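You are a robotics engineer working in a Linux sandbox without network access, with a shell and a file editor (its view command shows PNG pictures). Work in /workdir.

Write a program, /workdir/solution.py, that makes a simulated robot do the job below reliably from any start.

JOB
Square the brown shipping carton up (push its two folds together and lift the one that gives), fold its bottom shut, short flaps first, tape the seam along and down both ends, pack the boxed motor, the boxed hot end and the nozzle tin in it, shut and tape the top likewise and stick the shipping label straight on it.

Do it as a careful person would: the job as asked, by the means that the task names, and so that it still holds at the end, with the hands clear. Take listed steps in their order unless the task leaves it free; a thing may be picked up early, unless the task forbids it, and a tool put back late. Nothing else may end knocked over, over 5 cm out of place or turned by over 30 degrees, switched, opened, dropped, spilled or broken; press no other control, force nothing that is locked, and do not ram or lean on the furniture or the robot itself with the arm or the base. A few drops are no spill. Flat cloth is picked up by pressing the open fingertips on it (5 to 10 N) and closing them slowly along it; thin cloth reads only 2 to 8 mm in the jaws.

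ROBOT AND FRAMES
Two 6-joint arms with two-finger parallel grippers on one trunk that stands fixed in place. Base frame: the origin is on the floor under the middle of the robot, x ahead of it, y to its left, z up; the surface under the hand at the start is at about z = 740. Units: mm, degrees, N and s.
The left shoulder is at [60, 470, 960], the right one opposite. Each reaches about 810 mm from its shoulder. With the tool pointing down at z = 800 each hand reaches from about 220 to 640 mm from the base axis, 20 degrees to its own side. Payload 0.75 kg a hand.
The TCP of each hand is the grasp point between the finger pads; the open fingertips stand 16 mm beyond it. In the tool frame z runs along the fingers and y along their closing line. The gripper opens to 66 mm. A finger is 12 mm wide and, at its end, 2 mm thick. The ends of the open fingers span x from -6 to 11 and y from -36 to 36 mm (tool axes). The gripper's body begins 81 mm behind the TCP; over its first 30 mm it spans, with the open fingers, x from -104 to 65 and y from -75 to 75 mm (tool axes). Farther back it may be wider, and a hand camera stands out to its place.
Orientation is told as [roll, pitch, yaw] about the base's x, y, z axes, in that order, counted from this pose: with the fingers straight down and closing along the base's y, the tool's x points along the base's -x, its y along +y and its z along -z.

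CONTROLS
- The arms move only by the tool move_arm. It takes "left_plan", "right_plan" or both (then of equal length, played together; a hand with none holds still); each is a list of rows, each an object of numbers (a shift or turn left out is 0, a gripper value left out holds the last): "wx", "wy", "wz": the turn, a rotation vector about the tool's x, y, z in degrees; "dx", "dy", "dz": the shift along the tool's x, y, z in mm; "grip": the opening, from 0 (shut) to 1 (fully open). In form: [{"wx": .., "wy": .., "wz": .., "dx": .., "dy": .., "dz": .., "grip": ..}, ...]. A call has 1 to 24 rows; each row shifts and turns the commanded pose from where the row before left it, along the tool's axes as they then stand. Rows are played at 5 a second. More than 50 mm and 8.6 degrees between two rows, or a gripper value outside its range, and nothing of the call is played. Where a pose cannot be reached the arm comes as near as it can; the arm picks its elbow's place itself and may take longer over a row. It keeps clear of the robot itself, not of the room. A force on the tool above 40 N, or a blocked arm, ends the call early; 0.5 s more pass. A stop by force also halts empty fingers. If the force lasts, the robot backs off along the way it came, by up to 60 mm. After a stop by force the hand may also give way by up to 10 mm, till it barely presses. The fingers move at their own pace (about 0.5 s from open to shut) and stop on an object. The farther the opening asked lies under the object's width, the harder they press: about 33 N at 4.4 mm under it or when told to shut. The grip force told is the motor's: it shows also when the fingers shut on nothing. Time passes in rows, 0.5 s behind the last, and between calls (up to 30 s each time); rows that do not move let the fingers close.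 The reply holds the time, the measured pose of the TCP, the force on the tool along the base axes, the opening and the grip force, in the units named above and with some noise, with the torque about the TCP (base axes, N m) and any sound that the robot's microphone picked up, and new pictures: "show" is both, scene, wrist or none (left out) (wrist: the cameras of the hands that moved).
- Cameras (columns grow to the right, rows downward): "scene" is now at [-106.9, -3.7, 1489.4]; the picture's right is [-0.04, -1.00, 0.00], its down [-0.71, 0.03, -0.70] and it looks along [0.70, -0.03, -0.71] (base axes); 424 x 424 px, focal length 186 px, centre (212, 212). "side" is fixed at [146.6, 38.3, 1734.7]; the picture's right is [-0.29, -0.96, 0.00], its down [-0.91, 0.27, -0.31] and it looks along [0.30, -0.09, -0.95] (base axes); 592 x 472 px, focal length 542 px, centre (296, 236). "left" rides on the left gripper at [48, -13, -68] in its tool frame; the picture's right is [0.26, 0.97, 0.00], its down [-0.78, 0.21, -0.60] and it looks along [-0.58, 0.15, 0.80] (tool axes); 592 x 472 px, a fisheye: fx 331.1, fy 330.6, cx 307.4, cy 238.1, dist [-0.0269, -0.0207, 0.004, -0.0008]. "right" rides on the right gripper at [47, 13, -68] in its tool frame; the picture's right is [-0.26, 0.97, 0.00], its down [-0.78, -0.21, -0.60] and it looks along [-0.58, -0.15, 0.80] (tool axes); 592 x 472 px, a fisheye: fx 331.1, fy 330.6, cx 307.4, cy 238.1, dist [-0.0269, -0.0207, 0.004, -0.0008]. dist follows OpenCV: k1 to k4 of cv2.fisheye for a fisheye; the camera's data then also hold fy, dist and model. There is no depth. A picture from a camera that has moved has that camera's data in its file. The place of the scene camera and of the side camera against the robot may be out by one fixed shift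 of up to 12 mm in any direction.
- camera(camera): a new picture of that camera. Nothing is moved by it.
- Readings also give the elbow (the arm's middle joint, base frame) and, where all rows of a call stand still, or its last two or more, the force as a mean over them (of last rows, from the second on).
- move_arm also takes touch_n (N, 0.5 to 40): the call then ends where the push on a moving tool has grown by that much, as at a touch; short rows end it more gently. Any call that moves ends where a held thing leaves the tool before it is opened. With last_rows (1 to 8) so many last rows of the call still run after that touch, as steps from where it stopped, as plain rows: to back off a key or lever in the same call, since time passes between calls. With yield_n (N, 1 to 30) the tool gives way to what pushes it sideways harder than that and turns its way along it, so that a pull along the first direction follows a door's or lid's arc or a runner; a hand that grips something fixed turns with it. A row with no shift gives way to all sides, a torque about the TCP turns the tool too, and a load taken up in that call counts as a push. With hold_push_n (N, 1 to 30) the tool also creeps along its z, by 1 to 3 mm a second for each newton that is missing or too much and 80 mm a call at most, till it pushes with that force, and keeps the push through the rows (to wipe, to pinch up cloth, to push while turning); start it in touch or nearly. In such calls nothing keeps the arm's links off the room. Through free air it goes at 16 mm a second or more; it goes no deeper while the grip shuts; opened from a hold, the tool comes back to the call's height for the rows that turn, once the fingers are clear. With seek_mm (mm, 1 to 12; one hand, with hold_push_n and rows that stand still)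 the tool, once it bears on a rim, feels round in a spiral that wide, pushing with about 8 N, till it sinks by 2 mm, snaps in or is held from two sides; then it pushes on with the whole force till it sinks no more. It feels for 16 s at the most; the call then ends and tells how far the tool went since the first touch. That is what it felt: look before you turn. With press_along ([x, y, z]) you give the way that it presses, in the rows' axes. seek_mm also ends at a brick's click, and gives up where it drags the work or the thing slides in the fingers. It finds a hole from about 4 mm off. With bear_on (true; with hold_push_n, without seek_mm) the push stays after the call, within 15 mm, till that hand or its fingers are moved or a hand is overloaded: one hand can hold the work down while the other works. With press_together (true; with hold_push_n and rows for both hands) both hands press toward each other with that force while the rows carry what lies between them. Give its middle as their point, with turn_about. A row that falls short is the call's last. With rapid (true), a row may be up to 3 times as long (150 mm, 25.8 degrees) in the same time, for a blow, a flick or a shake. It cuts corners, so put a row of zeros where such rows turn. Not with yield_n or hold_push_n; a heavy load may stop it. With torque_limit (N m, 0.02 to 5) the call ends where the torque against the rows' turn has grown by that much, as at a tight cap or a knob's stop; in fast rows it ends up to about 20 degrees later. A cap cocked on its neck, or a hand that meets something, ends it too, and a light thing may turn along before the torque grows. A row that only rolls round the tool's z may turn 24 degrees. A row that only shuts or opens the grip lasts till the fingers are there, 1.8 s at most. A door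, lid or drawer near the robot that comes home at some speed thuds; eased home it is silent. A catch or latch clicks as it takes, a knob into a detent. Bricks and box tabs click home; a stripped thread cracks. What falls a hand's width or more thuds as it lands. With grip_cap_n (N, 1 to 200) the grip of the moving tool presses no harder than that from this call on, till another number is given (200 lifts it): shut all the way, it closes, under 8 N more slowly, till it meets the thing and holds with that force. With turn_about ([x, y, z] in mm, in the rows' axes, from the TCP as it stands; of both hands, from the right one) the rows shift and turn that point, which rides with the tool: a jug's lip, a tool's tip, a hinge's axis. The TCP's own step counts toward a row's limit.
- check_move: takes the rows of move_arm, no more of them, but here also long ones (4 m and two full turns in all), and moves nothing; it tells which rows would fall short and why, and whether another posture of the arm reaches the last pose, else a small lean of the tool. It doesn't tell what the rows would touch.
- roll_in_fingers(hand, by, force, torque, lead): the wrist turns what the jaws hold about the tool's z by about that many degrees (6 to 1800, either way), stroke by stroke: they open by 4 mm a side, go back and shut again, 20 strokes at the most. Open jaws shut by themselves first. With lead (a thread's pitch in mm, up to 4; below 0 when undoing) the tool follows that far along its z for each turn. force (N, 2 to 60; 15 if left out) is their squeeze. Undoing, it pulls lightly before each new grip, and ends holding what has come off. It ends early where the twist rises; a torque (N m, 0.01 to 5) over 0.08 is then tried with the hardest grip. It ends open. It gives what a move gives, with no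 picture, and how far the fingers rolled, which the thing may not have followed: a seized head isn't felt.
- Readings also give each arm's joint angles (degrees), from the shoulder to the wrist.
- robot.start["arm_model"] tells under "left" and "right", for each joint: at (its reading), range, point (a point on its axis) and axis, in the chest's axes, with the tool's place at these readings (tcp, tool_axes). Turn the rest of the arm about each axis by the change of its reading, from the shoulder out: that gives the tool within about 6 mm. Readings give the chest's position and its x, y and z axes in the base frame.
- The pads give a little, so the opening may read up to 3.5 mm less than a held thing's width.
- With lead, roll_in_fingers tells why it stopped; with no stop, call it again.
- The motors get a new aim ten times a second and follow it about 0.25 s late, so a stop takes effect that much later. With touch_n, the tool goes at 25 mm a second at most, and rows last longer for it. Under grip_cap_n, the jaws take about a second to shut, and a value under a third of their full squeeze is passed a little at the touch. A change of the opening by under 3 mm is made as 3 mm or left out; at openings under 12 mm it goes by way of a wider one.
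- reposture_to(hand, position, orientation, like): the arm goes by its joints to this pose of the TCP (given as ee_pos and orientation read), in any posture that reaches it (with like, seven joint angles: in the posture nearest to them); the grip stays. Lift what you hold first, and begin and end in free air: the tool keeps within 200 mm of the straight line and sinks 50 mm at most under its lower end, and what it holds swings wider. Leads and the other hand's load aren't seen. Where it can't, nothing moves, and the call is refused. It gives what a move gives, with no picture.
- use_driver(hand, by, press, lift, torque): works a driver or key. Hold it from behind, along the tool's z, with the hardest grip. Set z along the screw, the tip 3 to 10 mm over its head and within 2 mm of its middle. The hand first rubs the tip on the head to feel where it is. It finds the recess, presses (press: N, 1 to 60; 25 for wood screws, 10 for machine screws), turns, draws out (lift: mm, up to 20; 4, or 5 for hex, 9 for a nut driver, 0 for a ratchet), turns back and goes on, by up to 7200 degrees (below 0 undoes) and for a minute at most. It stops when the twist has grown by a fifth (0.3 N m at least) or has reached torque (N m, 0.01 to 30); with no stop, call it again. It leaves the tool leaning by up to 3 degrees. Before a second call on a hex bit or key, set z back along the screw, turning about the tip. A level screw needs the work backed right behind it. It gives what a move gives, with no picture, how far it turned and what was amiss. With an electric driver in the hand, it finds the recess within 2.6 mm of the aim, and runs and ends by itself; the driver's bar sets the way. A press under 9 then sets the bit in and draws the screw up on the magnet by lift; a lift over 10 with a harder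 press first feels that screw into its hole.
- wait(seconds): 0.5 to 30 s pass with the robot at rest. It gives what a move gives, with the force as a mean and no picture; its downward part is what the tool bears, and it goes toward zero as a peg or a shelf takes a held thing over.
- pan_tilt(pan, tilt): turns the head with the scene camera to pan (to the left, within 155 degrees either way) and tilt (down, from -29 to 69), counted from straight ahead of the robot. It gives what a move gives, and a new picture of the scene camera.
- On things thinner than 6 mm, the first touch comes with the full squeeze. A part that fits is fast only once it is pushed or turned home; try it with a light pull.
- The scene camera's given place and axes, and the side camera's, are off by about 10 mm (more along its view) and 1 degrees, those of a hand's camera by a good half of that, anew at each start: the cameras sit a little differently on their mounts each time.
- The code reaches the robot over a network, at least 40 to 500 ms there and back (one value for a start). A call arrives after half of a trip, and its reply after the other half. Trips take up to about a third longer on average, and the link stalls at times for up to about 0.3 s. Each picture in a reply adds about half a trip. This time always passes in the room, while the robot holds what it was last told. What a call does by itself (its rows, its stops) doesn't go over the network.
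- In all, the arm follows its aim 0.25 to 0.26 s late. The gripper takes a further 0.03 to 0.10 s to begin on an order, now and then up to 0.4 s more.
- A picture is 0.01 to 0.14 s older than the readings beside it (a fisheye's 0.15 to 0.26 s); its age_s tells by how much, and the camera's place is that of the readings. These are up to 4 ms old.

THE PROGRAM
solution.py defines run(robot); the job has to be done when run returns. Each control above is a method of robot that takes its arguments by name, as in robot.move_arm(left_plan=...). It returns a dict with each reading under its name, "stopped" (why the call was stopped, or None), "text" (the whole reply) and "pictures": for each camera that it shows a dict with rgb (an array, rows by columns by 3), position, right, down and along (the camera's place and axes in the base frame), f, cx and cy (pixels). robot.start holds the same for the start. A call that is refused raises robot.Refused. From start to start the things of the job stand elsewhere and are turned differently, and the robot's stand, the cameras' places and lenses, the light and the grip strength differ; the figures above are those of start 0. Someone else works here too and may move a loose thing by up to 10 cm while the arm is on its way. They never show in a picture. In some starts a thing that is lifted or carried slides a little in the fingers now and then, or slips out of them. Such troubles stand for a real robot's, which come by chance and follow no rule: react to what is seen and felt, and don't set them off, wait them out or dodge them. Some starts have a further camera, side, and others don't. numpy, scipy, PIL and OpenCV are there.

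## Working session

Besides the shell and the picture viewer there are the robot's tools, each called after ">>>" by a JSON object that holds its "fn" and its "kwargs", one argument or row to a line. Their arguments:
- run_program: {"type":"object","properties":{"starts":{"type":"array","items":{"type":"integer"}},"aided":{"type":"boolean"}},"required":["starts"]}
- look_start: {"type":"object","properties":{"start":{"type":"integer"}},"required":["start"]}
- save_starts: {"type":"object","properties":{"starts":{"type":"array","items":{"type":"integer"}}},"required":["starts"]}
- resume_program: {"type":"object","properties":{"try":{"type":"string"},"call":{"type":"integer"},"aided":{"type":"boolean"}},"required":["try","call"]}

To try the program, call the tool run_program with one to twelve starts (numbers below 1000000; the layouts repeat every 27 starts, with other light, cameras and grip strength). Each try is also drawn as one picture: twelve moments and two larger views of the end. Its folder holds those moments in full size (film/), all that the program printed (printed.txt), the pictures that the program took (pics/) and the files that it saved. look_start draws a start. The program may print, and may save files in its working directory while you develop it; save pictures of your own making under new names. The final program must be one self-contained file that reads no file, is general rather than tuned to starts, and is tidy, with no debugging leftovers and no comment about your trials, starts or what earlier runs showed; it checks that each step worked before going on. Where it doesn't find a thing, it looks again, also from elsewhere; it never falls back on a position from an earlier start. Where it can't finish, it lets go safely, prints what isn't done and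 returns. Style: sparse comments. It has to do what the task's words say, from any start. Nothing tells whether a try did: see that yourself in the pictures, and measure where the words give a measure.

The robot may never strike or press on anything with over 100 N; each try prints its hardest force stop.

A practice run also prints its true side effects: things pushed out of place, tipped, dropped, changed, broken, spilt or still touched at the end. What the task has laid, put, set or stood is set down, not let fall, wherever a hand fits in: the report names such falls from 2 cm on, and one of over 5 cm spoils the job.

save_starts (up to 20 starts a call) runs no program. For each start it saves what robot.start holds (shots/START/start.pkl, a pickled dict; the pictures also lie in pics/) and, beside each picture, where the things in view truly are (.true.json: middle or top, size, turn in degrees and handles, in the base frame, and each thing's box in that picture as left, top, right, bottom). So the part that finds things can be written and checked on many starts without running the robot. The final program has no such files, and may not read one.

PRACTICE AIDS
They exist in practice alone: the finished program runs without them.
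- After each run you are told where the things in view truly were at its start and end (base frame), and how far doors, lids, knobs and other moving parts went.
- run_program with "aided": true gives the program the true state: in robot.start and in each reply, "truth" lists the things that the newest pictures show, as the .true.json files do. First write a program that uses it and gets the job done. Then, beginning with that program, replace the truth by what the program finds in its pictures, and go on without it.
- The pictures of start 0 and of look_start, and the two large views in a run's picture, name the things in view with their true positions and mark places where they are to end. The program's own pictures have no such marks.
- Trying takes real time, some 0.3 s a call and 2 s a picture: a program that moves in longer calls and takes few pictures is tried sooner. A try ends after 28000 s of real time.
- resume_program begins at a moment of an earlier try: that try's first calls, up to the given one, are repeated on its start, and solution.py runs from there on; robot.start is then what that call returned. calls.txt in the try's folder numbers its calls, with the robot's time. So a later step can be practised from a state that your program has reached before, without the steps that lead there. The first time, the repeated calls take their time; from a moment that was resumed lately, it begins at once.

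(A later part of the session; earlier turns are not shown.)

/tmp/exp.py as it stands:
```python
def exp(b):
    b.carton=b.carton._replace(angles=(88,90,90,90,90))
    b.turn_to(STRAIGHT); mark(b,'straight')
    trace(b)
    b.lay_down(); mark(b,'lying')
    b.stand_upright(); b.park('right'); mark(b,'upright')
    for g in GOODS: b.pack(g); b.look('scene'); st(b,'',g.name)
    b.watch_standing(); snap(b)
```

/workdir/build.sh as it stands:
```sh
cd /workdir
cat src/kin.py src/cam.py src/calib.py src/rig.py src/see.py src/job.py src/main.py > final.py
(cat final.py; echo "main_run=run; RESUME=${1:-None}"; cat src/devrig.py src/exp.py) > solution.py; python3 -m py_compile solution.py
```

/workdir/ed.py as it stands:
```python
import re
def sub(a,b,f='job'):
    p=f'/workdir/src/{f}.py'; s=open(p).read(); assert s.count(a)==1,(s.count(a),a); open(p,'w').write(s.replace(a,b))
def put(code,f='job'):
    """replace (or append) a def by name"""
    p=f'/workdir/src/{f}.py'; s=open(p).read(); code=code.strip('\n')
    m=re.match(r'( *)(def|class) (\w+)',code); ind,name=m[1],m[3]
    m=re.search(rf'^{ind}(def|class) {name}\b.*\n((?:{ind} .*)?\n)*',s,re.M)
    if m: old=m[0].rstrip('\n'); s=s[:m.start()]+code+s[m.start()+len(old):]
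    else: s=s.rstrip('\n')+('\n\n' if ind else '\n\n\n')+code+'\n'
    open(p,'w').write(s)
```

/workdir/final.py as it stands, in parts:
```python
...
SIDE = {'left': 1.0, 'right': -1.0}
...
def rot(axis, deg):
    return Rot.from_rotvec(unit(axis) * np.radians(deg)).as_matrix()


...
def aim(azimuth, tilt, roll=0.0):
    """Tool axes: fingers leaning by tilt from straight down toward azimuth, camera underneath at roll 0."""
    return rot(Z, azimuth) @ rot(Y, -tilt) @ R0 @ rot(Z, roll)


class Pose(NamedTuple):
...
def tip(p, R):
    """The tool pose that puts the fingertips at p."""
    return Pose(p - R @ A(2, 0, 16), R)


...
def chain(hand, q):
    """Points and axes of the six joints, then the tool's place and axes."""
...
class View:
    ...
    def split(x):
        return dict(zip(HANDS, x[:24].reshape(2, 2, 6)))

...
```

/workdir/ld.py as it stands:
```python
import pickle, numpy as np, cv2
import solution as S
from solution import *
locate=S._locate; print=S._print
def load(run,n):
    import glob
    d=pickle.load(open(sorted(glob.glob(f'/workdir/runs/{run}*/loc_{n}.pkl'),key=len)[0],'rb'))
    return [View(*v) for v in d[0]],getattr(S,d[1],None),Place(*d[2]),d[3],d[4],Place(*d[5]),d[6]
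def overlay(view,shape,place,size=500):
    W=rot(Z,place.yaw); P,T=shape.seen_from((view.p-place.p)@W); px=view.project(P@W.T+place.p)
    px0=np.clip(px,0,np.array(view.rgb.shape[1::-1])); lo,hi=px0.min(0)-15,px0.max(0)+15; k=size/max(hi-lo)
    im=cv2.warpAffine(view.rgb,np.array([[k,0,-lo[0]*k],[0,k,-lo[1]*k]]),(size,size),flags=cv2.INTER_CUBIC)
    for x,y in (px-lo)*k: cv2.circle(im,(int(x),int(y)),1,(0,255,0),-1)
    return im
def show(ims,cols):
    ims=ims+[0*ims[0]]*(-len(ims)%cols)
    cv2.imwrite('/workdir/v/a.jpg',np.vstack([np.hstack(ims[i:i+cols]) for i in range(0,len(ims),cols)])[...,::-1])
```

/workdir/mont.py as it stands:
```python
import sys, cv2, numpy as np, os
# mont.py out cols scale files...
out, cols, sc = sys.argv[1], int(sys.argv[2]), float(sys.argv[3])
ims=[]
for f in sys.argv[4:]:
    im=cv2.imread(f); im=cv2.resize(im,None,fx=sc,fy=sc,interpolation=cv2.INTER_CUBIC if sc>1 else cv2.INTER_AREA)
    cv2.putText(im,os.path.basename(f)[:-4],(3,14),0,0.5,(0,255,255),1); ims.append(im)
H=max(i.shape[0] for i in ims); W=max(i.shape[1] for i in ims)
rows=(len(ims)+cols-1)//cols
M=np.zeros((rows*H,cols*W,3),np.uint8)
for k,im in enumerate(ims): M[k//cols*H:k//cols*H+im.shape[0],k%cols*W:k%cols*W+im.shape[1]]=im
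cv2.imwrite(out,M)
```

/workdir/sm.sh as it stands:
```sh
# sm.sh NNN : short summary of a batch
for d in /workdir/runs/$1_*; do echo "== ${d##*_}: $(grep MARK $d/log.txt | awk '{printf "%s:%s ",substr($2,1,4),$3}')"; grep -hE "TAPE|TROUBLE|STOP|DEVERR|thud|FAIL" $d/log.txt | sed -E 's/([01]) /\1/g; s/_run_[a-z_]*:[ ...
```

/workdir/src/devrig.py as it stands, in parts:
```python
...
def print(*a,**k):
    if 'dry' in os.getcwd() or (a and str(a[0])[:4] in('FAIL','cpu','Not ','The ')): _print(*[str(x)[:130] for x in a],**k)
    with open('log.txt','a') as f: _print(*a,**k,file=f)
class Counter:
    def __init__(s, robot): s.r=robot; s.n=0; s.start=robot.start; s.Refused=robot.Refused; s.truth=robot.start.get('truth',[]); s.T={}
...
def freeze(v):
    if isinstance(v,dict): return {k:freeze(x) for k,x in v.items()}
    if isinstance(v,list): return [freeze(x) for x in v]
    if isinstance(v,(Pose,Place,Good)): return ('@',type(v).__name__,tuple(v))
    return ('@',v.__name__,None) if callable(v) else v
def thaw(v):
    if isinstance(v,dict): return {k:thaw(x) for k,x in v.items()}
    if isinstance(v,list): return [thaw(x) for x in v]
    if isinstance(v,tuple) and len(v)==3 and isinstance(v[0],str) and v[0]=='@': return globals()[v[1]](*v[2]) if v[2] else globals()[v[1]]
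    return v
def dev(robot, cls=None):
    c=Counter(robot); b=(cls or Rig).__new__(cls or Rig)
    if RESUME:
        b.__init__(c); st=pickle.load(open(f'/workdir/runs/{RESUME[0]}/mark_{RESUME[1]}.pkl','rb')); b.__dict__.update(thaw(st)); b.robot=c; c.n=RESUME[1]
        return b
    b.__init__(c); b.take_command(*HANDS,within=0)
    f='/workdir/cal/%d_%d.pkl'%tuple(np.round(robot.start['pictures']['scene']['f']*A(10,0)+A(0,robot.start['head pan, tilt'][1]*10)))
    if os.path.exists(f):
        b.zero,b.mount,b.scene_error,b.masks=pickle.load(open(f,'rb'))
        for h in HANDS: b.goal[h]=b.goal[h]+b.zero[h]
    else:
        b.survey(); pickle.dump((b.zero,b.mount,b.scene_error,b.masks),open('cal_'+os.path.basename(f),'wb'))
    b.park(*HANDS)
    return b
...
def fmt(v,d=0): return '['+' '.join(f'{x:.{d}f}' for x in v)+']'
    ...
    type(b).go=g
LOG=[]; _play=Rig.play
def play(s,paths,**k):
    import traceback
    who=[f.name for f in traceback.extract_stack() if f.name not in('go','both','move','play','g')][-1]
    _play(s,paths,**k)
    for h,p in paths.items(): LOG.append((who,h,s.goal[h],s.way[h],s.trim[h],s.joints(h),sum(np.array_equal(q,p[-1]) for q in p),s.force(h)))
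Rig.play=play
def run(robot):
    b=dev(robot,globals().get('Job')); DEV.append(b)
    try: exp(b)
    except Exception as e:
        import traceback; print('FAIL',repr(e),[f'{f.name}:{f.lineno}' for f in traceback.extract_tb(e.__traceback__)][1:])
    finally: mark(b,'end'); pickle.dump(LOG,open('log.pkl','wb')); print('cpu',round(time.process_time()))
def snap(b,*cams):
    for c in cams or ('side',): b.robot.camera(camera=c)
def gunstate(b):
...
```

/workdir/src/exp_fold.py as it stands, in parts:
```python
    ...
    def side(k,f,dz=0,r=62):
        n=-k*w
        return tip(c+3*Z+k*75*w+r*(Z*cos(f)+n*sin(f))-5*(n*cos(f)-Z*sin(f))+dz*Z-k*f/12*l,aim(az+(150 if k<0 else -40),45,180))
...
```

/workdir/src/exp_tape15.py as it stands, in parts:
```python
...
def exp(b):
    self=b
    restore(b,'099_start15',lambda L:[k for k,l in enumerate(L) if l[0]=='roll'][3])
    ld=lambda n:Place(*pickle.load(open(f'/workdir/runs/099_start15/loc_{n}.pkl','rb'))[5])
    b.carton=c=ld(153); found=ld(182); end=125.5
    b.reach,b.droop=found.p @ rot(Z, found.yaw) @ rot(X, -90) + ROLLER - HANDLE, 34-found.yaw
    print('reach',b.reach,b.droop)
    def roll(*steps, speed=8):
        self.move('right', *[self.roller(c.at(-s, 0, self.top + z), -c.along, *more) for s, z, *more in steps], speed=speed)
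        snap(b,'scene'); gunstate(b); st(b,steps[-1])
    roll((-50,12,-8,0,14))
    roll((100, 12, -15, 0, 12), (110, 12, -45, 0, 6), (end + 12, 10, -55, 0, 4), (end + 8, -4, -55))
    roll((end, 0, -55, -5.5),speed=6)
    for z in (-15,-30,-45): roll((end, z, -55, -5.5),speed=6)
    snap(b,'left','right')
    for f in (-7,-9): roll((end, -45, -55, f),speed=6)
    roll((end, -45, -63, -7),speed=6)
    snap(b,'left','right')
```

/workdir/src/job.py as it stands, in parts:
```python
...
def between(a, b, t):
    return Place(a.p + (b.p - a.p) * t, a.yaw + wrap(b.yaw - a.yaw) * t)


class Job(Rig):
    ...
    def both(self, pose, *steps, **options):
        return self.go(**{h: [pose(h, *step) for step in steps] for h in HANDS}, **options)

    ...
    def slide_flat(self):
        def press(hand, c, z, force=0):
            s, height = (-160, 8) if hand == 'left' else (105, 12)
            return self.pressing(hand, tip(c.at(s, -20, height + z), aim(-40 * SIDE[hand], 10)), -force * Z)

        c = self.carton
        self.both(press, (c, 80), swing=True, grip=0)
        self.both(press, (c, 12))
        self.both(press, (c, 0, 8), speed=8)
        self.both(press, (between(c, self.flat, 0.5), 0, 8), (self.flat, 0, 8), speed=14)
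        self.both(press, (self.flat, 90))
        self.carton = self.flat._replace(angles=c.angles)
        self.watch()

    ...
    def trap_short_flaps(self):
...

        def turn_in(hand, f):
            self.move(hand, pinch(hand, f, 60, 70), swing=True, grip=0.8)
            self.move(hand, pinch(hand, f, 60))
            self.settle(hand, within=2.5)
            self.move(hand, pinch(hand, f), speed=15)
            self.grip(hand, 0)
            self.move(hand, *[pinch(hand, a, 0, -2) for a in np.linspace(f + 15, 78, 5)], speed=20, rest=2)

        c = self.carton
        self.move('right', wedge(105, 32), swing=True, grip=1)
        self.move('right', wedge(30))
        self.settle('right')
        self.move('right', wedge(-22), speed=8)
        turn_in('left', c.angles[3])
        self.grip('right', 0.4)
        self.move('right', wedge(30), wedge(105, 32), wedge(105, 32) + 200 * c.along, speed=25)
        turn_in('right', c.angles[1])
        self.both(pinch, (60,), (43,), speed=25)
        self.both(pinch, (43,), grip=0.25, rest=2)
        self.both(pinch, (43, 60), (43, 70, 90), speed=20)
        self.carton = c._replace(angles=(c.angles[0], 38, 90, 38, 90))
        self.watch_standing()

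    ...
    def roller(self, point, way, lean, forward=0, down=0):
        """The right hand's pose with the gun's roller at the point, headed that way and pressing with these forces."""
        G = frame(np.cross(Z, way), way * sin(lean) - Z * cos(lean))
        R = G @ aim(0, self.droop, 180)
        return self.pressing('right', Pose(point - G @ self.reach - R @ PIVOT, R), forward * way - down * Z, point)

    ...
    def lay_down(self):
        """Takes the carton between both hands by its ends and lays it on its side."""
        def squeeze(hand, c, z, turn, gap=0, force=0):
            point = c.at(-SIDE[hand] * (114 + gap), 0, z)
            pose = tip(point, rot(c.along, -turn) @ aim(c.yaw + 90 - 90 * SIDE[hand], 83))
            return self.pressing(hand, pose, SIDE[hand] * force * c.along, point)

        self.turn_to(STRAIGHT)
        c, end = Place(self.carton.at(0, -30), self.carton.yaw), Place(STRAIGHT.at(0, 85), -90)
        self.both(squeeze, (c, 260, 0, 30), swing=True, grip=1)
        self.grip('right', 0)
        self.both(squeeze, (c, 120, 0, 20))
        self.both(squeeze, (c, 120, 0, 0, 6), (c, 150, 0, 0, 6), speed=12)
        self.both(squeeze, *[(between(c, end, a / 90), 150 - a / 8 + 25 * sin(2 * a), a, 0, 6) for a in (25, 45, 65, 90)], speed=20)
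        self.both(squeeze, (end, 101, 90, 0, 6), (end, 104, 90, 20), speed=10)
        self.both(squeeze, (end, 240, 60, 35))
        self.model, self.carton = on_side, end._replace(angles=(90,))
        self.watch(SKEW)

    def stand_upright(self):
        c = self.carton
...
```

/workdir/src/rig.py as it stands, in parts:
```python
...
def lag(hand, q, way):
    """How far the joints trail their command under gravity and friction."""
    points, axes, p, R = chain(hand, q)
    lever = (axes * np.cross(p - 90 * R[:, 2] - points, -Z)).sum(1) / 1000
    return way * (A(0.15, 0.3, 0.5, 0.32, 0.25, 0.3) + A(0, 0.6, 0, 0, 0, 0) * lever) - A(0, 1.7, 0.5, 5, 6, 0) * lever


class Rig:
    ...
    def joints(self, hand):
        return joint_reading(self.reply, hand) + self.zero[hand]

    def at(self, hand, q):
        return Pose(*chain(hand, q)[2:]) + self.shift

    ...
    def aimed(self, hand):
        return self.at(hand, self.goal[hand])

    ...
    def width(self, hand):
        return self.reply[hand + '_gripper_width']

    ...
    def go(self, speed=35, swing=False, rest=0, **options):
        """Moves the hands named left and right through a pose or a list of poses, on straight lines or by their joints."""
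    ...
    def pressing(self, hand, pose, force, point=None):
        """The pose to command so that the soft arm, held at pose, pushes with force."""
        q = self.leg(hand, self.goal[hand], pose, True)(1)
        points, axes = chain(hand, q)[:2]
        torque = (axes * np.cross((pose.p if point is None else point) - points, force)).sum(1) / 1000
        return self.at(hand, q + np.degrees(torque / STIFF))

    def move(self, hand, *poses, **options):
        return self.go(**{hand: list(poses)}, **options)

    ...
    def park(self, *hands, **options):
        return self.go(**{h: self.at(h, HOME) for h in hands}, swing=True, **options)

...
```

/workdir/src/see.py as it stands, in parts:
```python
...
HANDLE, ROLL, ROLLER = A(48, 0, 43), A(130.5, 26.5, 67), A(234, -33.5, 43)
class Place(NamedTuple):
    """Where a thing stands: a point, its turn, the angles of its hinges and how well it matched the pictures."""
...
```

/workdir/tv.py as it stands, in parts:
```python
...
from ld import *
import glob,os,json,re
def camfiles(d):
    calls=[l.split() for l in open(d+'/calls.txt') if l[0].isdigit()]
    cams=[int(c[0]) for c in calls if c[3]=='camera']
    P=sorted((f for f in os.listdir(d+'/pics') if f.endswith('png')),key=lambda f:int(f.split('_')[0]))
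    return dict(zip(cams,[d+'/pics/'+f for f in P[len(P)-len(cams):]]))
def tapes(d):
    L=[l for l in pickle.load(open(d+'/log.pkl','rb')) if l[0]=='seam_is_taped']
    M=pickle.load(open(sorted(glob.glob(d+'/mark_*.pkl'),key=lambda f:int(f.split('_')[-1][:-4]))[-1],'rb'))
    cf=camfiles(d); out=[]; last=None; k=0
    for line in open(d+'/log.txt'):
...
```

```bash
cd /workdir && cat > /tmp/e.py <<'E'
from ed import *
sub("""self.both(press, (c, 0, 8), speed=8)
        self.both(press, (between(c, self.flat, 0.5), 0, 8), (self.flat, 0, 8), speed=14)""","""self.both(press, (c, 0, 6), speed=8)
        self.both(press, (between(c, self.flat, 0.5), 0, 6.5), (self.flat, 0, 7), speed=14)""")
sub("def turn_in(hand, f):","def turn_in(hand, f, to):")
sub("np.linspace(f + 15, 78, 5)","np.linspace(f + 15, to, 5)")
sub("turn_in('left', c.angles[3])","turn_in('left', c.angles[3], 78)")
sub("turn_in('right', c.angles[1])","turn_in('right', c.angles[1], 70)")
sub("""            pose = tip(point, rot(c.along, -turn) @ aim(c.yaw + 90 - 90 * SIDE[hand], 83))
            return self.pressing(hand, pose, SIDE[hand] * force * c.along, point)""","""            R = rot(c.along, -turn) @ aim(c.yaw, 83) if hand == 'left' else aim(c.yaw + 180, 55)
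            return self.pressing(hand, tip(point, R), SIDE[hand] * force * c.along, point)""")
sub('"""Takes the carton between both hands by its ends and lays it on its side."""','"""Takes the carton by its ends; the open left fingers turn it onto its side about the shut right ones."""')
sub("""        self.both(squeeze, (end, 101, 90, 0, 6), (end, 104, 90, 20), speed=10)
        self.both(squeeze, (end, 240, 60, 35))
        self.model, self.carton = on_side, end._replace(angles=(90,))
""","""        self.model, self.carton = on_side, end._replace(angles=(90,))
        self.both(squeeze, (end, 101, 90, 0, 6), (end, 104, 90, 20), speed=10)
        self.both(squeeze, (end, 240, 60, 35))
""")
sub("""    for h,p in paths.items(): LOG.append(""","""    STATES[s.robot.n]=pickle.dumps((who,freeze({k:v for k,v in s.__dict__.items() if k not in('robot','views','masks','reply') and not (callable(v) and k!='model')}))) if hasattr(s.robot,'n') else 0
    for h,p in paths.items(): LOG.append(""",'devrig')
sub("LOG=[]; _play","LOG=[]; STATES={}; _play",'devrig')
sub("""        b.__init__(c); st=pickle.load(open(f'/workdir/runs/{RESUME[0]}/mark_{RESUME[1]}.pkl','rb')); b.__dict__.update(thaw(st)); b.robot=c; c.n=RESUME[1]
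        return b""","""        import glob
        for run,n in (RESUME if isinstance(RESUME,list) else [RESUME]):
            d=f'/workdir/runs/{run}/'; t=[float(l.split()[1]) for l in open(d+'calls.txt') if l.split()[0]==str(n)][0]
            if abs(t-robot.start['clock'])<0.35: break
        print('RESUME',run,n,t,robot.start['clock'])
        b.__init__(c); m=max(k for k in [int(f.split('_')[-1][:-4]) for f in glob.glob(d+'mark_*')] if k<=n)
        b.__dict__.update(thaw(pickle.load(open(d+f'mark_{m}.pkl','rb'))))
        if m!=n and os.path.exists(d+'states.pkl'): b.__dict__.update(thaw(pickle.loads(pickle.load(open(d+'states.pkl','rb'))[n])[1])); b.reply=robot.start
        b.robot=c; c.n=n; c.run=run
        return b""",'devrig')
E
./py /tmp/e.py; sed -i "s/pickle.dump(LOG,open('log.pkl','wb'));/pickle.dump(LOG,open('log.pkl','wb')); pickle.dump(STATES,open('states.pkl','wb'));/" src/devrig.py src/exp_all.py
for s in 23 15 25; do grep -h "SEE\|heard" runs/101_start$s/log.txt | awk '/rip, rip, rip, rip/{print; exit} {print}' | tail -6 | cut -c1-70; done; sed -n 200,204p runs/101_start23/calls.txt; sed -n 203,208p runs/101_start15/calls.txt
```

```text
#172 SEE held_gu [-16 11 -2] 2 [] m0.34
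#182 SEE held_gu [-18 10 -1] 1 [] m0.33
#186 SEE upside_ [396 -43 740] -36 [87 46 87 48 85] m0.36 T  bb=48 fb=
  TEXT 197 heard: rip, rip, rip
  TEXT 199 heard: rip, rip
  TEXT 202 heard: rip, rip, rip, rip
#185 SEE held_gu [-18 13 0] 0 [] m0.34
#189 SEE upside_ [392 -42 740] -36 [88 47 89 50 87] m0.38 T  bb=48 fb=
  TEXT 200 heard: rip, rip
  TEXT 201 heard: rip
  TEXT 202 heard: rip, rip
  TEXT 205 heard: rip, rip, rip, rip
#201 SEE held_gu [-10 10 -2] -8 [] m0.34
#211 SEE held_gu [-14 7 -1] 2 [] m0.31
#215 SEE upside_ [393 -45 740] -35 [88 46 88 47 87] m0.35 T  bb=48 fb=
  TEXT 225 heard: rip, rip
  TEXT 227 heard: rip, rip
  TEXT 230 heard: rip, rip, rip, rip
200 484.2 s move_arm
201 486.1 s move_arm
202 491.6 s move_arm
203 497.1 s move_arm
204 498.6 s move_arm
203 463.9 s move_arm
204 465.8 s move_arm
205 471.2 s move_arm
206 476.6 s move_arm
207 478.0 s move_arm
208 482.2 s move_arm
```

```bash
cd /workdir
cp src/exp_all.py src/exp.py; cat >> src/exp.py <<'E'
def restore(b,run,upto):
    L=pickle.load(open(f'/workdir/runs/{run}/log.pkl','rb'))
    for who,h,goal,way,trim,*_ in L[:upto(L)]:
        b.goal[h],b.way[h],b.trim[h]=goal,way,trim
        b.sent[h]=Pose(*chain(h,goal-b.zero[h]+trim+lag(h,goal,way))[2:])
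    b.reply=b.robot.start
def exp(b):
    self=b; run=b.robot.run; nc,ng={'101_start23':(186,182),'101_start15':(189,185),'101_start25':(215,211)}[run]
    restore(b,run,lambda L:[k for k,l in enumerate(L) if l[0]=='roll'][3]+1)
    ld=lambda n:Place(*pickle.load(open(f'/workdir/runs/{run}/loc_{n}.pkl','rb'))[5])
    b.carton=c=ld(nc); found=ld(ng); end=125.5; b.shut['right']=True
    b.reach,b.droop=found.p @ rot(Z, found.yaw) @ rot(X, -90) + ROLLER - HANDLE, 34-found.yaw
    print('reach',b.reach,b.droop,b.reply['right_grip_force'])
    def roll(*steps, speed=8):
        self.move('right', *[self.roller(c.at(-s, 0, self.top + z), -c.along, *more) for s, z, *more in steps], speed=speed)
        snap(b,'scene'); gunstate(b); print(' w',b.width('right'),'dq',fmt(b.joints('right')-b.goal['right'],1),steps[-1])
    roll((end + 8, -4, -55))
    wall(roll,end)
    snap(b,'left','right')
def wall(roll,end):
    for z,f in ((0,-4),(-15,-5.3),(-30,-6.6),(-45,-8)): roll((end, z, -58, f),speed=6)
    roll((end+15,-30,-58)); roll((end+10,-4,-70))
    for z,f in ((-4,-4),(-20,-5.3),(-35,-6.6),(-48,-8)): roll((end, z, -70, f),speed=6)
E
sh build.sh "[('101_start23',202),('101_start15',205),('101_start25',230)]"
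```

```text
(no output)
```

>>> {"fn": "resume_program", "kwargs": {
  "try": "101_start23",
  "call": 202,
  "aided": true
}}

```text
start 23: the program ran to its end; ended at 501 s after 11 calls; force stops 0; side effects: ct gun is still touched; carton back bottom is still touched; picture: runs/102_start23/film.png
truly, at the start (base frame, mm): brown shipping carton middle [472.0, 110.0, 742.0], turned -86.0 degrees; boxed motor middle [530.0, 338.0, 775.0], turned -94.0 degrees; brown shipping carton inside top [428.0, 107.0, 818.0], turned -86.0 degrees; boxed hot end middle [439.0, 353.0, 769.0], turned -103.0 degrees; nozzle tin middle [349.0, 364.0, 766.0], turned -99.0 degrees; shipping label middle [381.0, -416.0, 829.0], turned -94.0 degrees; brown shipping carton back bottom flap middle [394.0, -45.0, 751.0], turned to 0.0 degrees (shut 90.0, open 0.0); brown shipping carton back wall middle [482.0, -39.0, 751.0], turned to 178.0 degrees (shut 90.0, open 0.0); brown shipping carton front bottom flap middle [384.0, 104.0, 742.0], turned to 0.0 degrees (shut 90.0, open 0.0); brown shipping carton left bottom flap middle [385.0, 139.0, 748.0], turned to 0.0 degrees (shut 90.0, open 0.0); brown shipping carton left wall middle [470.0, 145.0, 748.0], turned to 2.0 degrees (shut 90.0, open 0.0); order board middle [441.0, 353.0, 747.0], turned -99.0 degrees; brown shipping carton back top flap middle [571.0, -33.0, 751.0], turned to 0.0 degrees (shut 90.0, open 0.0); brown shipping carton front top flap middle [561.0, 116.0, 742.0], turned to 0.0 degrees (shut 90.0, open 0.0); brown shipping carton left top flap middle [555.0, 151.0, 748.0], turned to 0.0 degrees (shut 90.0, open 0.0); red tape gun middle [455.0, -272.0, 783.0], turned -2.0 degrees
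truly, at the end (base frame, mm): brown shipping carton middle [347.0, -100.0, 866.0], turned -35.0 degrees; boxed motor middle [530.0, 338.0, 775.0], turned -94.0 degrees; boxed hot end middle [439.0, 353.0, 769.0], turned -103.0 degrees; nozzle tin middle [349.0, 364.0, 766.0], turned -99.0 degrees; shipping label middle [381.0, -416.0, 829.0], turned -94.0 degrees; brown shipping carton back bottom flap middle [419.0, -9.0, 917.0], turned to 90.3 degrees (shut 90.0, open 0.0); red tape gun middle [328.0, 14.0, 1048.0], turned -62.0 degrees; brown shipping carton back wall middle [441.0, 22.0, 866.0], turned to 92.5 degrees (shut 90.0, open 0.0); brown shipping carton left bottom flap middle [333.0, 2.0, 913.0], turned to 90.3 degrees (shut 90.0, open 0.0); brown shipping carton front bottom flap middle [369.0, -69.0, 917.0], turned to 90.3 degrees (shut 90.0, open 0.0); brown shipping carton left wall middle [303.0, 26.0, 866.0], turned to 87.5 degrees (shut 90.0, open 0.0); brown shipping carton back top flap middle [441.0, 22.0, 778.0], turned to 0.1 degrees (shut 90.0, open 0.0); brown shipping carton left top flap middle [302.0, 26.0, 782.0], turned to -1.2 degrees (shut 90.0, open 0.0); brown shipping carton front top flap middle [348.0, -100.0, 778.0], turned to 0.8 degrees (shut 90.0, open 0.0); order board middle [441.0, 353.0, 747.0], turned -99.0 degrees; carton leaflet middle [827.0, -31.0, 873.0], turned -102.0 degrees
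truly, parts that move: brown shipping carton back bottom flap turns from 90 (shut) to 0 (open) degrees: 0 at the start, -22.6 to 90.4 on the way, 90.3 at the end; brown shipping carton back wall turns from 90 (shut) to 0 (open) degrees: 178 at the start, 45 to 178 on the way, 92.5 at the end; brown shipping carton front bottom flap turns from 90 (shut) to 0 (open) degrees: 0 at the start, -3.8 to 90.4 on the way, 90.3 at the end; brown shipping carton left bottom flap turns from 90 (shut) to 0 (open) degrees: 0 at the start, -0.7 to 156.1 on the way, 90.3 at the end; brown shipping carton left wall turns from 90 (shut) to 0 (open) degrees: 2 at the start, 2 to 135 on the way, 87.5 at the end; brown shipping carton back top flap turns from 90 (shut) to 0 (open) degrees: 0 at the start, -3.4 to 5.4 on the way, 0.1 at the end; brown shipping carton front top flap turns from 90 (shut) to 0 (open) degrees: 0 at the start, -5 to 4.3 on the way, 0.8 at the end; brown shipping carton left top flap turns from 90 (shut) to 0 (open) degrees: 0 at the start, -1.2 to 0 on the way, -1.2 at the end
FAIL Trouble('an arm was stopped in row 1 (right hand): the arm was blocked') ['exp:1543', 'wall:1547', 'roll:1540', 'move:417', 'go:393', 'play:1474', 'play:373']
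cpu 1
```

```bash
cd /workdir; cut -c1-170 runs/102_*/log.txt
```

```text
RESUME 101_start23 202 491.6 491.6
reach [168.38 -32.71  10.58] 32.78753123877202 27.4
 gun t32 sk-0 reach[172 -37 13] F[1 -2 9] q3=89 swz[95 -10 11] w 21.8 dq [-21.5 -23.9 15.2 30.9 -27.6 -3.9] (133.5, -4, -55)
  TEXT 205 heard: rip
 gun t31 sk-1 reach[171 -36 13] F[-4 -6 18] q3=88 swz[79 -7 12] w 21.8 dq [-17.8 -23.0 13.7 28.9 -27.9 -1.8] (125.5, 0, -58, -4)
  TEXT 207 heard: rip
 gun t13 sk-12 reach[167 -35 13] F[-1 4 15] q3=89 swz[33 -58 16] w 24.8 dq [-17.5 -20.9 13.3 27.4 -27.4 -4.1] (125.5, -15, -58, -5.3)
 gun t12 sk-11 reach[167 -36 12] F[-2 4 22] q3=89 swz[32 -58 14] w 24.8 dq [-16.0 -21.1 12.2 25.9 -27.1 -6.0] (125.5, -30, -58, -6.6)
 gun t13 sk-16 reach[170 -36 12] F[-1 3 22] q3=89 swz[6 -54 15] w 26.4 dq [-14.7 -20.4 11.5 24.1 -27.2 -8.7] (125.5, -45, -58, -8)
STOP 213 stopped in row 1 (right hand): the arm was blocked; the commanded pose is now the measured one
TROUBLE 213 an arm was stopped in row 1 (right hand): the arm was blocked ['exp:1543', 'wall:1547', 'roll:1540']
FAIL Trouble('an arm was stopped in row 1 (right hand): the arm was blocked') ['exp:1543', 'wall:1547', 'roll:1540', 'move:417', 'go:393', 'play:1474', 'play:373']
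MARK end 213
cpu 1
```

```bash
cd /workdir && cat > /tmp/e.py <<'E'
from ed import *
sub("if l[0]=='roll'][3]+1)","if l[0]=='roll'][3])",'exp')
sub("""    roll((end + 8, -4, -55))
""","""    real=b.robot.move_arm; first=[1]
    b.robot.move_arm=lambda **k: (first.pop() and b.robot.start) if first else real(**k)
    b.robot.start.setdefault('stopped',None)
    roll((100, 12, -15, 0, 12), (110, 12, -45, 0, 6), (end + 12, 10, -55, 0, 4), (end + 8, -4, -55))
""",'exp')
E
./py /tmp/e.py; sh build.sh "[('101_start23',202),('101_start15',205),('101_start25',230)]"
```

```text
(no output)
```

>>> {"fn": "resume_program", "kwargs": {
  "try": "101_start23",
  "call": 202,
  "aided": true
}}

```text
start 23: the program ran to its end; ended at 521 s after 25 calls; force stops 0; side effects: ct gun is still touched; carton back bottom is still touched; ct gun does not stay where it was left; picture: runs/103_start23/film.png
truly, at the start (base frame, mm): brown shipping carton middle [472.0, 110.0, 742.0], turned -86.0 degrees; boxed motor middle [530.0, 338.0, 775.0], turned -94.0 degrees; brown shipping carton inside top [428.0, 107.0, 818.0], turned -86.0 degrees; boxed hot end middle [439.0, 353.0, 769.0], turned -103.0 degrees; nozzle tin middle [349.0, 364.0, 766.0], turned -99.0 degrees; shipping label middle [381.0, -416.0, 829.0], turned -94.0 degrees; brown shipping carton back bottom flap middle [394.0, -45.0, 751.0], turned to 0.0 degrees (shut 90.0, open 0.0); brown shipping carton back wall middle [482.0, -39.0, 751.0], turned to 178.0 degrees (shut 90.0, open 0.0); brown shipping carton front bottom flap middle [384.0, 104.0, 742.0], turned to 0.0 degrees (shut 90.0, open 0.0); brown shipping carton left bottom flap middle [385.0, 139.0, 748.0], turned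 to 0.0 degrees (shut 90.0, open 0.0); brown shipping carton left wall middle [470.0, 145.0, 748.0], turned to 2.0 degrees (shut 90.0, open 0.0); order board middle [441.0, 353.0, 747.0], turned -99.0 degrees; brown shipping carton back top flap middle [571.0, -33.0, 751.0], turned to 0.0 degrees (shut 90.0, open 0.0); brown shipping carton front top flap middle [561.0, 116.0, 742.0], turned to 0.0 degrees (shut 90.0, open 0.0); brown shipping carton left top flap middle [555.0, 151.0, 748.0], turned to 0.0 degrees (shut 90.0, open 0.0); red tape gun middle [455.0, -272.0, 783.0], turned -2.0 degrees
truly, at the end (base frame, mm): brown shipping carton middle [349.0, -99.0, 866.0], turned -35.0 degrees; boxed motor middle [530.0, 338.0, 775.0], turned -94.0 degrees; brown shipping carton inside top [393.0, -36.0, 911.0], turned -35.0 degrees; boxed hot end middle [439.0, 353.0, 769.0], turned -103.0 degrees; nozzle tin middle [349.0, 364.0, 766.0], turned -99.0 degrees; shipping label middle [381.0, -416.0, 829.0], turned -94.0 degrees; brown shipping carton back bottom flap middle [420.0, -8.0, 917.0], turned to 90.3 degrees (shut 90.0, open 0.0); brown shipping carton back wall middle [442.0, 23.0, 866.0], turned to 92.5 degrees (shut 90.0, open 0.0); red tape gun middle [213.0, 81.0, 960.0], turned -43.0 degrees; brown shipping carton left bottom flap middle [334.0, 3.0, 913.0], turned to 90.0 degrees (shut 90.0, open 0.0); brown shipping carton right bottom flap middle [457.0, -79.0, 913.0], turned to 90.0 degrees (shut 90.0, open 0.0); brown shipping carton front bottom flap middle [371.0, -68.0, 917.0], turned to 90.3 degrees (shut 90.0, open 0.0); brown shipping carton left wall middle [304.0, 27.0, 866.0], turned to 87.5 degrees (shut 90.0, open 0.0); brown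 shipping carton right wall middle [487.0, -102.0, 866.0], turned to 87.5 degrees (shut 90.0, open 0.0); brown shipping carton back top flap middle [442.0, 22.0, 778.0], turned to 1.3 degrees (shut 90.0, open 0.0); brown shipping carton left top flap middle [303.0, 27.0, 782.0], turned to -1.2 degrees (shut 90.0, open 0.0)
truly, parts that move: brown shipping carton back bottom flap turns from 90 (shut) to 0 (open) degrees: 0 at the start, 0 to 90.4 on the way, 90.3 at the end; brown shipping carton back wall turns from 90 (shut) to 0 (open) degrees: 178 at the start, 92.5 to 178 on the way, 92.5 at the end; brown shipping carton front bottom flap turns from 90 (shut) to 0 (open) degrees: 0 at the start, 0 to 90.3 on the way, 90.3 at the end; brown shipping carton left bottom flap turns from 90 (shut) to 0 (open) degrees: 0 at the start, 0 to 90.4 on the way, 90 at the end; brown shipping carton left wall turns from 90 (shut) to 0 (open) degrees: 2 at the start, 2 to 87.5 on the way, 87.5 at the end; brown shipping carton back top flap turns from 90 (shut) to 0 (open) degrees: 0 at the start, 0 to 1.9 on the way, 1.3 at the end; brown shipping carton front top flap turns from 90 (shut) to 0 (open) degrees: 0 at the start, 0 to 0 on the way, 0 at the end; brown shipping carton left top flap turns from 90 (shut) to 0 (open) degrees: 0 at the start, -1.2 to 0 on the way, -1.2 at the end
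cpu 1
```

```bash
cd /workdir; cut -c1-170 runs/103_*/log.txt
```

```text
RESUME 101_start23 202 491.6 491.6
reach [168.38 -32.71  10.58] 32.78753123877202 27.4
 gun t34 sk-0 reach[173 -35 14] F[-1 8 -2] q3=74 swz[133 -4 -10] w 21.8 dq [-0.0 -1.1 0.3 1.1 -0.7 0.9] (133.5, -4, -55)
  TEXT 206 heard: rip
 gun t32 sk4 reach[172 -36 14] F[-4 4 -1] q3=74 swz[127 -10 -13] w 22.4 dq [1.9 -1.2 0.2 1.3 -0.9 4.2] (125.5, 0, -58, -4)
  TEXT 208 heard: rip
 gun t32 sk7 reach[173 -36 14] F[-4 3 -1] q3=75 swz[127 -12 -33] w 23.4 dq [2.4 -1.2 -0.0 1.7 -0.8 3.8] (125.5, -15, -58, -5.3)
  TEXT 210 heard: rip
 gun t30 sk10 reach[173 -36 15] F[-6 4 -0] q3=77 swz[127 -18 -50] w 24.4 dq [2.6 -1.3 -0.0 1.6 -1.0 4.0] (125.5, -30, -58, -6.6)
 gun t28 sk12 reach[175 -38 14] F[-6 3 0] q3=78 swz[128 -22 -70] w 25.1 dq [3.1 -1.4 0.2 1.6 -1.4 4.9] (125.5, -45, -58, -8)
 gun t28 sk12 reach[174 -38 16] F[2 -13 -4] q3=73 swz[174 -22 -61] w 25.1 dq [0.0 -1.0 -0.0 1.4 -0.5 1.0] (140.5, -30, -58)
 gun t28 sk12 reach[174 -37 17] F[2 -13 -4] q3=68 swz[160 -23 -40] w 25.1 dq [0.0 -1.1 0.0 1.3 -0.3 1.2] (135.5, -4, -70)
 gun t28 sk12 reach[173 -37 16] F[-4 18 -7] q3=71 swz[129 -25 -41] w 25.1 dq [1.0 -0.4 0.2 1.2 -0.5 1.8] (125.5, -4, -70, -4)
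 gun t28 sk13 reach[173 -36 15] F[-3 -4 -1] q3=72 swz[130 -23 -54] w 25.1 dq [1.9 -1.2 0.4 1.3 -0.7 3.0] (125.5, -20, -70, -5.3)
 gun t28 sk13 reach[174 -36 15] F[-4 0 -0] q3=72 swz[130 -24 -69] w 25.1 dq [2.7 -1.2 0.2 1.4 -0.8 3.9] (125.5, -35, -70, -6.6)
 gun t28 sk12 reach[174 -38 16] F[-8 5 1] q3=73 swz[128 -24 -78] w 25.1 dq [3.5 -1.5 0.1 1.3 -0.9 4.7] (125.5, -48, -70, -8)
MARK end 227
cpu 1
```

```bash
cd /workdir
cat > /tmp/e.py <<'E'
from ed import *
s=open('src/exp.py').read(); i=s.index("    roll((100, 12, -15")
s=s[:i]+'''    roll((100, 12, -15, 0, 12), (110, 12, -45, 0, 6), (end + 12, 10, -60, 0, 4), (end + 8, -2, -72))
    roll((end, 0, -72, -5), (end, -48, -72, -7.5), speed=6)
    roll((end + 25, -48, -50), speed=6)
    roll((end + 45, -40, -10), (end + 45, 40, 0), speed=15)
    self.move('left', self.aimed('left')+90*Z); self.park('left')
    roll((-100, 50, 0), speed=25)
    self.go(left=Pose(c.at(-165, 25, self.top + 25), aim(c.yaw + 65 - 90, 25)),swing=True,grip=1,rest=2)
    snap(b,'left')
'''
open('src/exp.py','w').write(s)
E
./py /tmp/e.py; sh build.sh "[('101_start23',202),('101_start15',205),('101_start25',230)]"
```

```text
(no output)
```

>>> {"fn": "resume_program", "kwargs": {
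  "try": "101_start23",
  "call": 202,
  "aided": true
}}

```text
start 23: the program ran to its end; ended at 530 s after 16 calls; force stops 0; side effects: ct gun is still touched; picture: runs/104_start23/film.png
truly, at the start (base frame, mm): brown shipping carton middle [472.0, 110.0, 742.0], turned -86.0 degrees; boxed motor middle [530.0, 338.0, 775.0], turned -94.0 degrees; brown shipping carton inside top [428.0, 107.0, 818.0], turned -86.0 degrees; boxed hot end middle [439.0, 353.0, 769.0], turned -103.0 degrees; nozzle tin middle [349.0, 364.0, 766.0], turned -99.0 degrees; shipping label middle [381.0, -416.0, 829.0], turned -94.0 degrees; brown shipping carton back bottom flap middle [394.0, -45.0, 751.0], turned to 0.0 degrees (shut 90.0, open 0.0); brown shipping carton back wall middle [482.0, -39.0, 751.0], turned to 178.0 degrees (shut 90.0, open 0.0); brown shipping carton front bottom flap middle [384.0, 104.0, 742.0], turned to 0.0 degrees (shut 90.0, open 0.0); brown shipping carton left bottom flap middle [385.0, 139.0, 748.0], turned to 0.0 degrees (shut 90.0, open 0.0); brown shipping carton left wall middle [470.0, 145.0, 748.0], turned to 2.0 degrees (shut 90.0, open 0.0); order board middle [441.0, 353.0, 747.0], turned -99.0 degrees; brown shipping carton back top flap middle [571.0, -33.0, 751.0], turned to 0.0 degrees (shut 90.0, open 0.0); brown shipping carton front top flap middle [561.0, 116.0, 742.0], turned to 0.0 degrees (shut 90.0, open 0.0); brown shipping carton left top flap middle [555.0, 151.0, 748.0], turned to 0.0 degrees (shut 90.0, open 0.0); red tape gun middle [455.0, -272.0, 783.0], turned -2.0 degrees
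truly, at the end (base frame, mm): brown shipping carton middle [348.0, -100.0, 866.0], turned -35.0 degrees; boxed motor middle [530.0, 338.0, 775.0], turned -94.0 degrees; brown shipping carton inside top [392.0, -37.0, 911.0], turned -35.0 degrees; boxed hot end middle [439.0, 353.0, 769.0], turned -103.0 degrees; nozzle tin middle [349.0, 364.0, 766.0], turned -99.0 degrees; shipping label middle [381.0, -416.0, 829.0], turned -94.0 degrees; red tape gun middle [514.0, -123.0, 1114.0], turned 90.0 degrees; brown shipping carton left wall middle [304.0, 26.0, 866.0], turned to 87.5 degrees (shut 90.0, open 0.0); brown shipping carton left bottom flap middle [334.0, 2.0, 913.0], turned to 90.0 degrees (shut 90.0, open 0.0); brown shipping carton left top flap middle [303.0, 26.0, 782.0], turned to -1.2 degrees (shut 90.0, open 0.0); brown shipping carton back bottom flap middle [420.0, -9.0, 917.0], turned to 90.3 degrees (shut 90.0, open 0.0); brown shipping carton front bottom flap middle [370.0, -68.0, 917.0], turned to 90.3 degrees (shut 90.0, open 0.0); brown shipping carton back wall middle [442.0, 22.0, 866.0], turned to 92.5 degrees (shut 90.0, open 0.0); brown shipping carton back top flap middle [441.0, 22.0, 778.0], turned to 0.9 degrees (shut 90.0, open 0.0); brown shipping carton right bottom flap middle [456.0, -80.0, 913.0], turned to 90.0 degrees (shut 90.0, open 0.0); brown shipping carton front top flap middle [348.0, -100.0, 778.0], turned to -0.0 degrees (shut 90.0, open 0.0)
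truly, parts that move: brown shipping carton back bottom flap turns from 90 (shut) to 0 (open) degrees: 0 at the start, 0 to 90.4 on the way, 90.3 at the end; brown shipping carton back wall turns from 90 (shut) to 0 (open) degrees: 178 at the start, 92.5 to 178 on the way, 92.5 at the end; brown shipping carton front bottom flap turns from 90 (shut) to 0 (open) degrees: 0 at the start, 0 to 90.3 on the way, 90.3 at the end; brown shipping carton left bottom flap turns from 90 (shut) to 0 (open) degrees: 0 at the start, 0 to 90.4 on the way, 90 at the end; brown shipping carton left wall turns from 90 (shut) to 0 (open) degrees: 2 at the start, 2 to 87.5 on the way, 87.5 at the end; brown shipping carton back top flap turns from 90 (shut) to 0 (open) degrees: 0 at the start, 0 to 1.9 on the way, 0.9 at the end; brown shipping carton front top flap turns from 90 (shut) to 0 (open) degrees: 0 at the start, 0 to 0 on the way, -0 at the end; brown shipping carton left top flap turns from 90 (shut) to 0 (open) degrees: 0 at the start, -1.2 to 0 on the way, -1.2 at the end
cpu 1
```

```bash
cd /workdir; cut -c1-170 runs/104_*/log.txt; ./py mont.py v/a.jpg 1 0.7 $(ls runs/104_*/pics/*left.png | tail -1)
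```

```text
RESUME 101_start23 202 491.6 491.6
reach [168.38 -32.71  10.58] 32.78753123877202 27.4
 gun t32 sk0 reach[169 -35 14] F[3 -13 -2] q3=67 swz[135 -11 -7] w 21.8 dq [0.1 -1.1 0.2 1.2 -0.4 1.3] (133.5, -2, -72)
  TEXT 206 heard: rip
 gun t27 sk11 reach[168 -36 15] F[-5 -0 -1] q3=72 swz[129 -26 -73] w 24.4 dq [3.4 -1.1 0.0 1.2 -0.6 3.8] (125.5, -48, -72, -7.5)
 gun t27 sk11 reach[169 -36 15] F[-2 15 -8] q3=76 swz[186 -26 -74] w 24.4 dq [0.0 -0.3 0.3 1.4 -0.5 0.8] (150.5, -48, -50)
  TEXT 211 heard: snap
 gun t38 sk3 reach[173 -36 12] F[0 3 -9] q3=85 swz[186 12 40] w 22.4 dq [-0.0 -0.4 0.3 1.0 -0.6 -0.0] (170.5, 40, 0)
 gun t38 sk3 reach[173 -35 8] F[-10 -5 -9] q3=79 swz[-88 15 57] w 22.4 dq [0.1 -1.0 0.0 0.5 0.0 0.6] (-100, 50, 0)
MARK end 218
cpu 1
```

View /workdir/v/a.jpg

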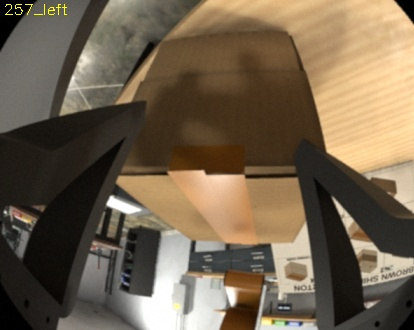

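```bash
cd /workdir && cat > /tmp/e.py <<'E'
from ed import *
s=open('src/exp.py').read(); i=s.index("    def roll(*steps")
s=s[:i]+'''    def roll(*steps, speed=8):
        self.move('right', *[self.roller(c.at(-s, t, self.top + z), -c.along, *more) for s, t, z, *more in steps], speed=speed)
        snap(b,'scene'); gunstate(b); print(' w',b.width('right'),'dq',fmt(b.joints('right')-b.goal['right'],1),steps[-1])
    real=b.robot.move_arm; first=[1]
    b.robot.move_arm=lambda **k: (first.pop() and b.robot.start) if first else real(**k)
    b.robot.start.setdefault('stopped',None)
    roll((100, 0, 12, -15, 0, 12), (110, 0, 12, -45, 0, 6), (end + 12, 4, 10, -60, 0, 4), (end + 8, 10, -2, -72))
    roll((end, 16, 0, -72, -5), (end, 24, -48, -72, -7.5), speed=6)
    roll((end + 25, 20, -48, -50), speed=6)
    roll((end + 45, 0, -40, -10), (end + 45, 0, 40, 0), speed=15)
    self.move('left', self.aimed('left')+90*Z); self.park('left')
    roll((-100, 0, 50, 0), speed=25)
    self.go(left=Pose(c.at(-165, 25, self.top + 25), aim(c.yaw + 65 - 90, 25)),swing=True,grip=1,rest=2)
    snap(b,'left')
'''
open('src/exp.py','w').write(s)
E
./py /tmp/e.py; sh build.sh "[('101_start23',202),('101_start15',205),('101_start25',230)]"
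```

```text
(no output)
```

>>> {"fn": "resume_program", "kwargs": {
  "try": "101_start23",
  "call": 202,
  "aided": true
}}

```text
start 23: the program ran to its end; ended at 531 s after 16 calls; force stops 0; side effects: ct gun is still touched; picture: runs/105_start23/film.png
truly, at the start (base frame, mm): brown shipping carton middle [472.0, 110.0, 742.0], turned -86.0 degrees; boxed motor middle [530.0, 338.0, 775.0], turned -94.0 degrees; brown shipping carton inside top [428.0, 107.0, 818.0], turned -86.0 degrees; boxed hot end middle [439.0, 353.0, 769.0], turned -103.0 degrees; nozzle tin middle [349.0, 364.0, 766.0], turned -99.0 degrees; shipping label middle [381.0, -416.0, 829.0], turned -94.0 degrees; brown shipping carton back bottom flap middle [394.0, -45.0, 751.0], turned to 0.0 degrees (shut 90.0, open 0.0); brown shipping carton back wall middle [482.0, -39.0, 751.0], turned to 178.0 degrees (shut 90.0, open 0.0); brown shipping carton front bottom flap middle [384.0, 104.0, 742.0], turned to 0.0 degrees (shut 90.0, open 0.0); brown shipping carton left bottom flap middle [385.0, 139.0, 748.0], turned to 0.0 degrees (shut 90.0, open 0.0); brown shipping carton left wall middle [470.0, 145.0, 748.0], turned to 2.0 degrees (shut 90.0, open 0.0); order board middle [441.0, 353.0, 747.0], turned -99.0 degrees; brown shipping carton back top flap middle [571.0, -33.0, 751.0], turned to 0.0 degrees (shut 90.0, open 0.0); brown shipping carton front top flap middle [561.0, 116.0, 742.0], turned to 0.0 degrees (shut 90.0, open 0.0); brown shipping carton left top flap middle [555.0, 151.0, 748.0], turned to 0.0 degrees (shut 90.0, open 0.0); red tape gun middle [455.0, -272.0, 783.0], turned -2.0 degrees
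truly, at the end (base frame, mm): brown shipping carton middle [348.0, -99.0, 866.0], turned -35.0 degrees; boxed motor middle [530.0, 338.0, 775.0], turned -94.0 degrees; brown shipping carton inside top [392.0, -36.0, 911.0], turned -35.0 degrees; boxed hot end middle [439.0, 353.0, 769.0], turned -103.0 degrees; nozzle tin middle [349.0, 364.0, 766.0], turned -99.0 degrees; shipping label middle [381.0, -416.0, 829.0], turned -94.0 degrees; red tape gun middle [514.0, -125.0, 1114.0], turned 91.0 degrees; brown shipping carton left wall middle [304.0, 26.0, 866.0], turned to 87.5 degrees (shut 90.0, open 0.0); brown shipping carton left bottom flap middle [334.0, 3.0, 913.0], turned to 90.0 degrees (shut 90.0, open 0.0); brown shipping carton left top flap middle [303.0, 27.0, 782.0], turned to -1.2 degrees (shut 90.0, open 0.0); brown shipping carton back bottom flap middle [420.0, -8.0, 917.0], turned to 90.3 degrees (shut 90.0, open 0.0); brown shipping carton front bottom flap middle [370.0, -68.0, 917.0], turned to 90.3 degrees (shut 90.0, open 0.0); brown shipping carton back wall middle [442.0, 23.0, 866.0], turned to 92.5 degrees (shut 90.0, open 0.0); brown shipping carton back top flap middle [442.0, 22.0, 778.0], turned to 1.1 degrees (shut 90.0, open 0.0); brown shipping carton right bottom flap middle [456.0, -79.0, 913.0], turned to 90.0 degrees (shut 90.0, open 0.0); brown shipping carton front top flap middle [348.0, -99.0, 778.0], turned to -0.2 degrees (shut 90.0, open 0.0)
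truly, parts that move: brown shipping carton back bottom flap turns from 90 (shut) to 0 (open) degrees: 0 at the start, 0 to 90.4 on the way, 90.3 at the end; brown shipping carton back wall turns from 90 (shut) to 0 (open) degrees: 178 at the start, 92.5 to 178 on the way, 92.5 at the end; brown shipping carton front bottom flap turns from 90 (shut) to 0 (open) degrees: 0 at the start, 0 to 90.3 on the way, 90.3 at the end; brown shipping carton left bottom flap turns from 90 (shut) to 0 (open) degrees: 0 at the start, 0 to 90.4 on the way, 90 at the end; brown shipping carton left wall turns from 90 (shut) to 0 (open) degrees: 2 at the start, 2 to 87.5 on the way, 87.5 at the end; brown shipping carton back top flap turns from 90 (shut) to 0 (open) degrees: 0 at the start, 0 to 1.9 on the way, 1.1 at the end; brown shipping carton front top flap turns from 90 (shut) to 0 (open) degrees: 0 at the start, -0.2 to 0 on the way, -0.2 at the end; brown shipping carton left top flap turns from 90 (shut) to 0 (open) degrees: 0 at the start, -1.2 to 0 on the way, -1.2 at the end
cpu 1
```

```bash
cd /workdir; cut -c1-170 runs/105_*/log.txt; ./py mont.py v/a.jpg 1 0.7 $(ls runs/105_*/pics/*left.png | tail -1)
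```

```text
RESUME 101_start23 202 491.6 491.6
reach [168.38 -32.71  10.58] 32.78753123877202 27.4
 gun t31 sk-0 reach[168 -34 14] F[3 -14 -2] q3=64 swz[135 -3 -5] w 21.8 dq [0.1 -0.9 -0.1 1.2 -0.2 1.0] (133.5, 10, -2, -72)
  TEXT 206 heard: rip, rip
 gun t26 sk10 reach[168 -36 14] F[-5 -9 -1] q3=64 swz[127 -1 -72] w 24.4 dq [3.2 -1.3 -0.1 1.3 -1.2 3.7] (125.5, 24, -48, -72, -7.5)
 gun t27 sk11 reach[168 -37 15] F[-2 16 -8] q3=71 swz[185 -7 -74] w 24.4 dq [-0.0 -0.1 0.1 1.5 -0.4 0.3] (150.5, 20, -48, -50)
  TEXT 211 heard: snap
 gun t37 sk3 reach[171 -36 12] F[0 3 -9] q3=85 swz[184 7 40] w 22.4 dq [-0.0 -0.3 0.1 1.2 -0.1 -0.4] (170.5, 0, 40, 0)
 gun t37 sk3 reach[173 -37 8] F[-10 -5 -9] q3=79 swz[-88 10 57] w 22.4 dq [-0.0 -1.3 0.5 0.4 -0.5 0.5] (-100, 0, 50, 0)
MARK end 218
cpu 1
```

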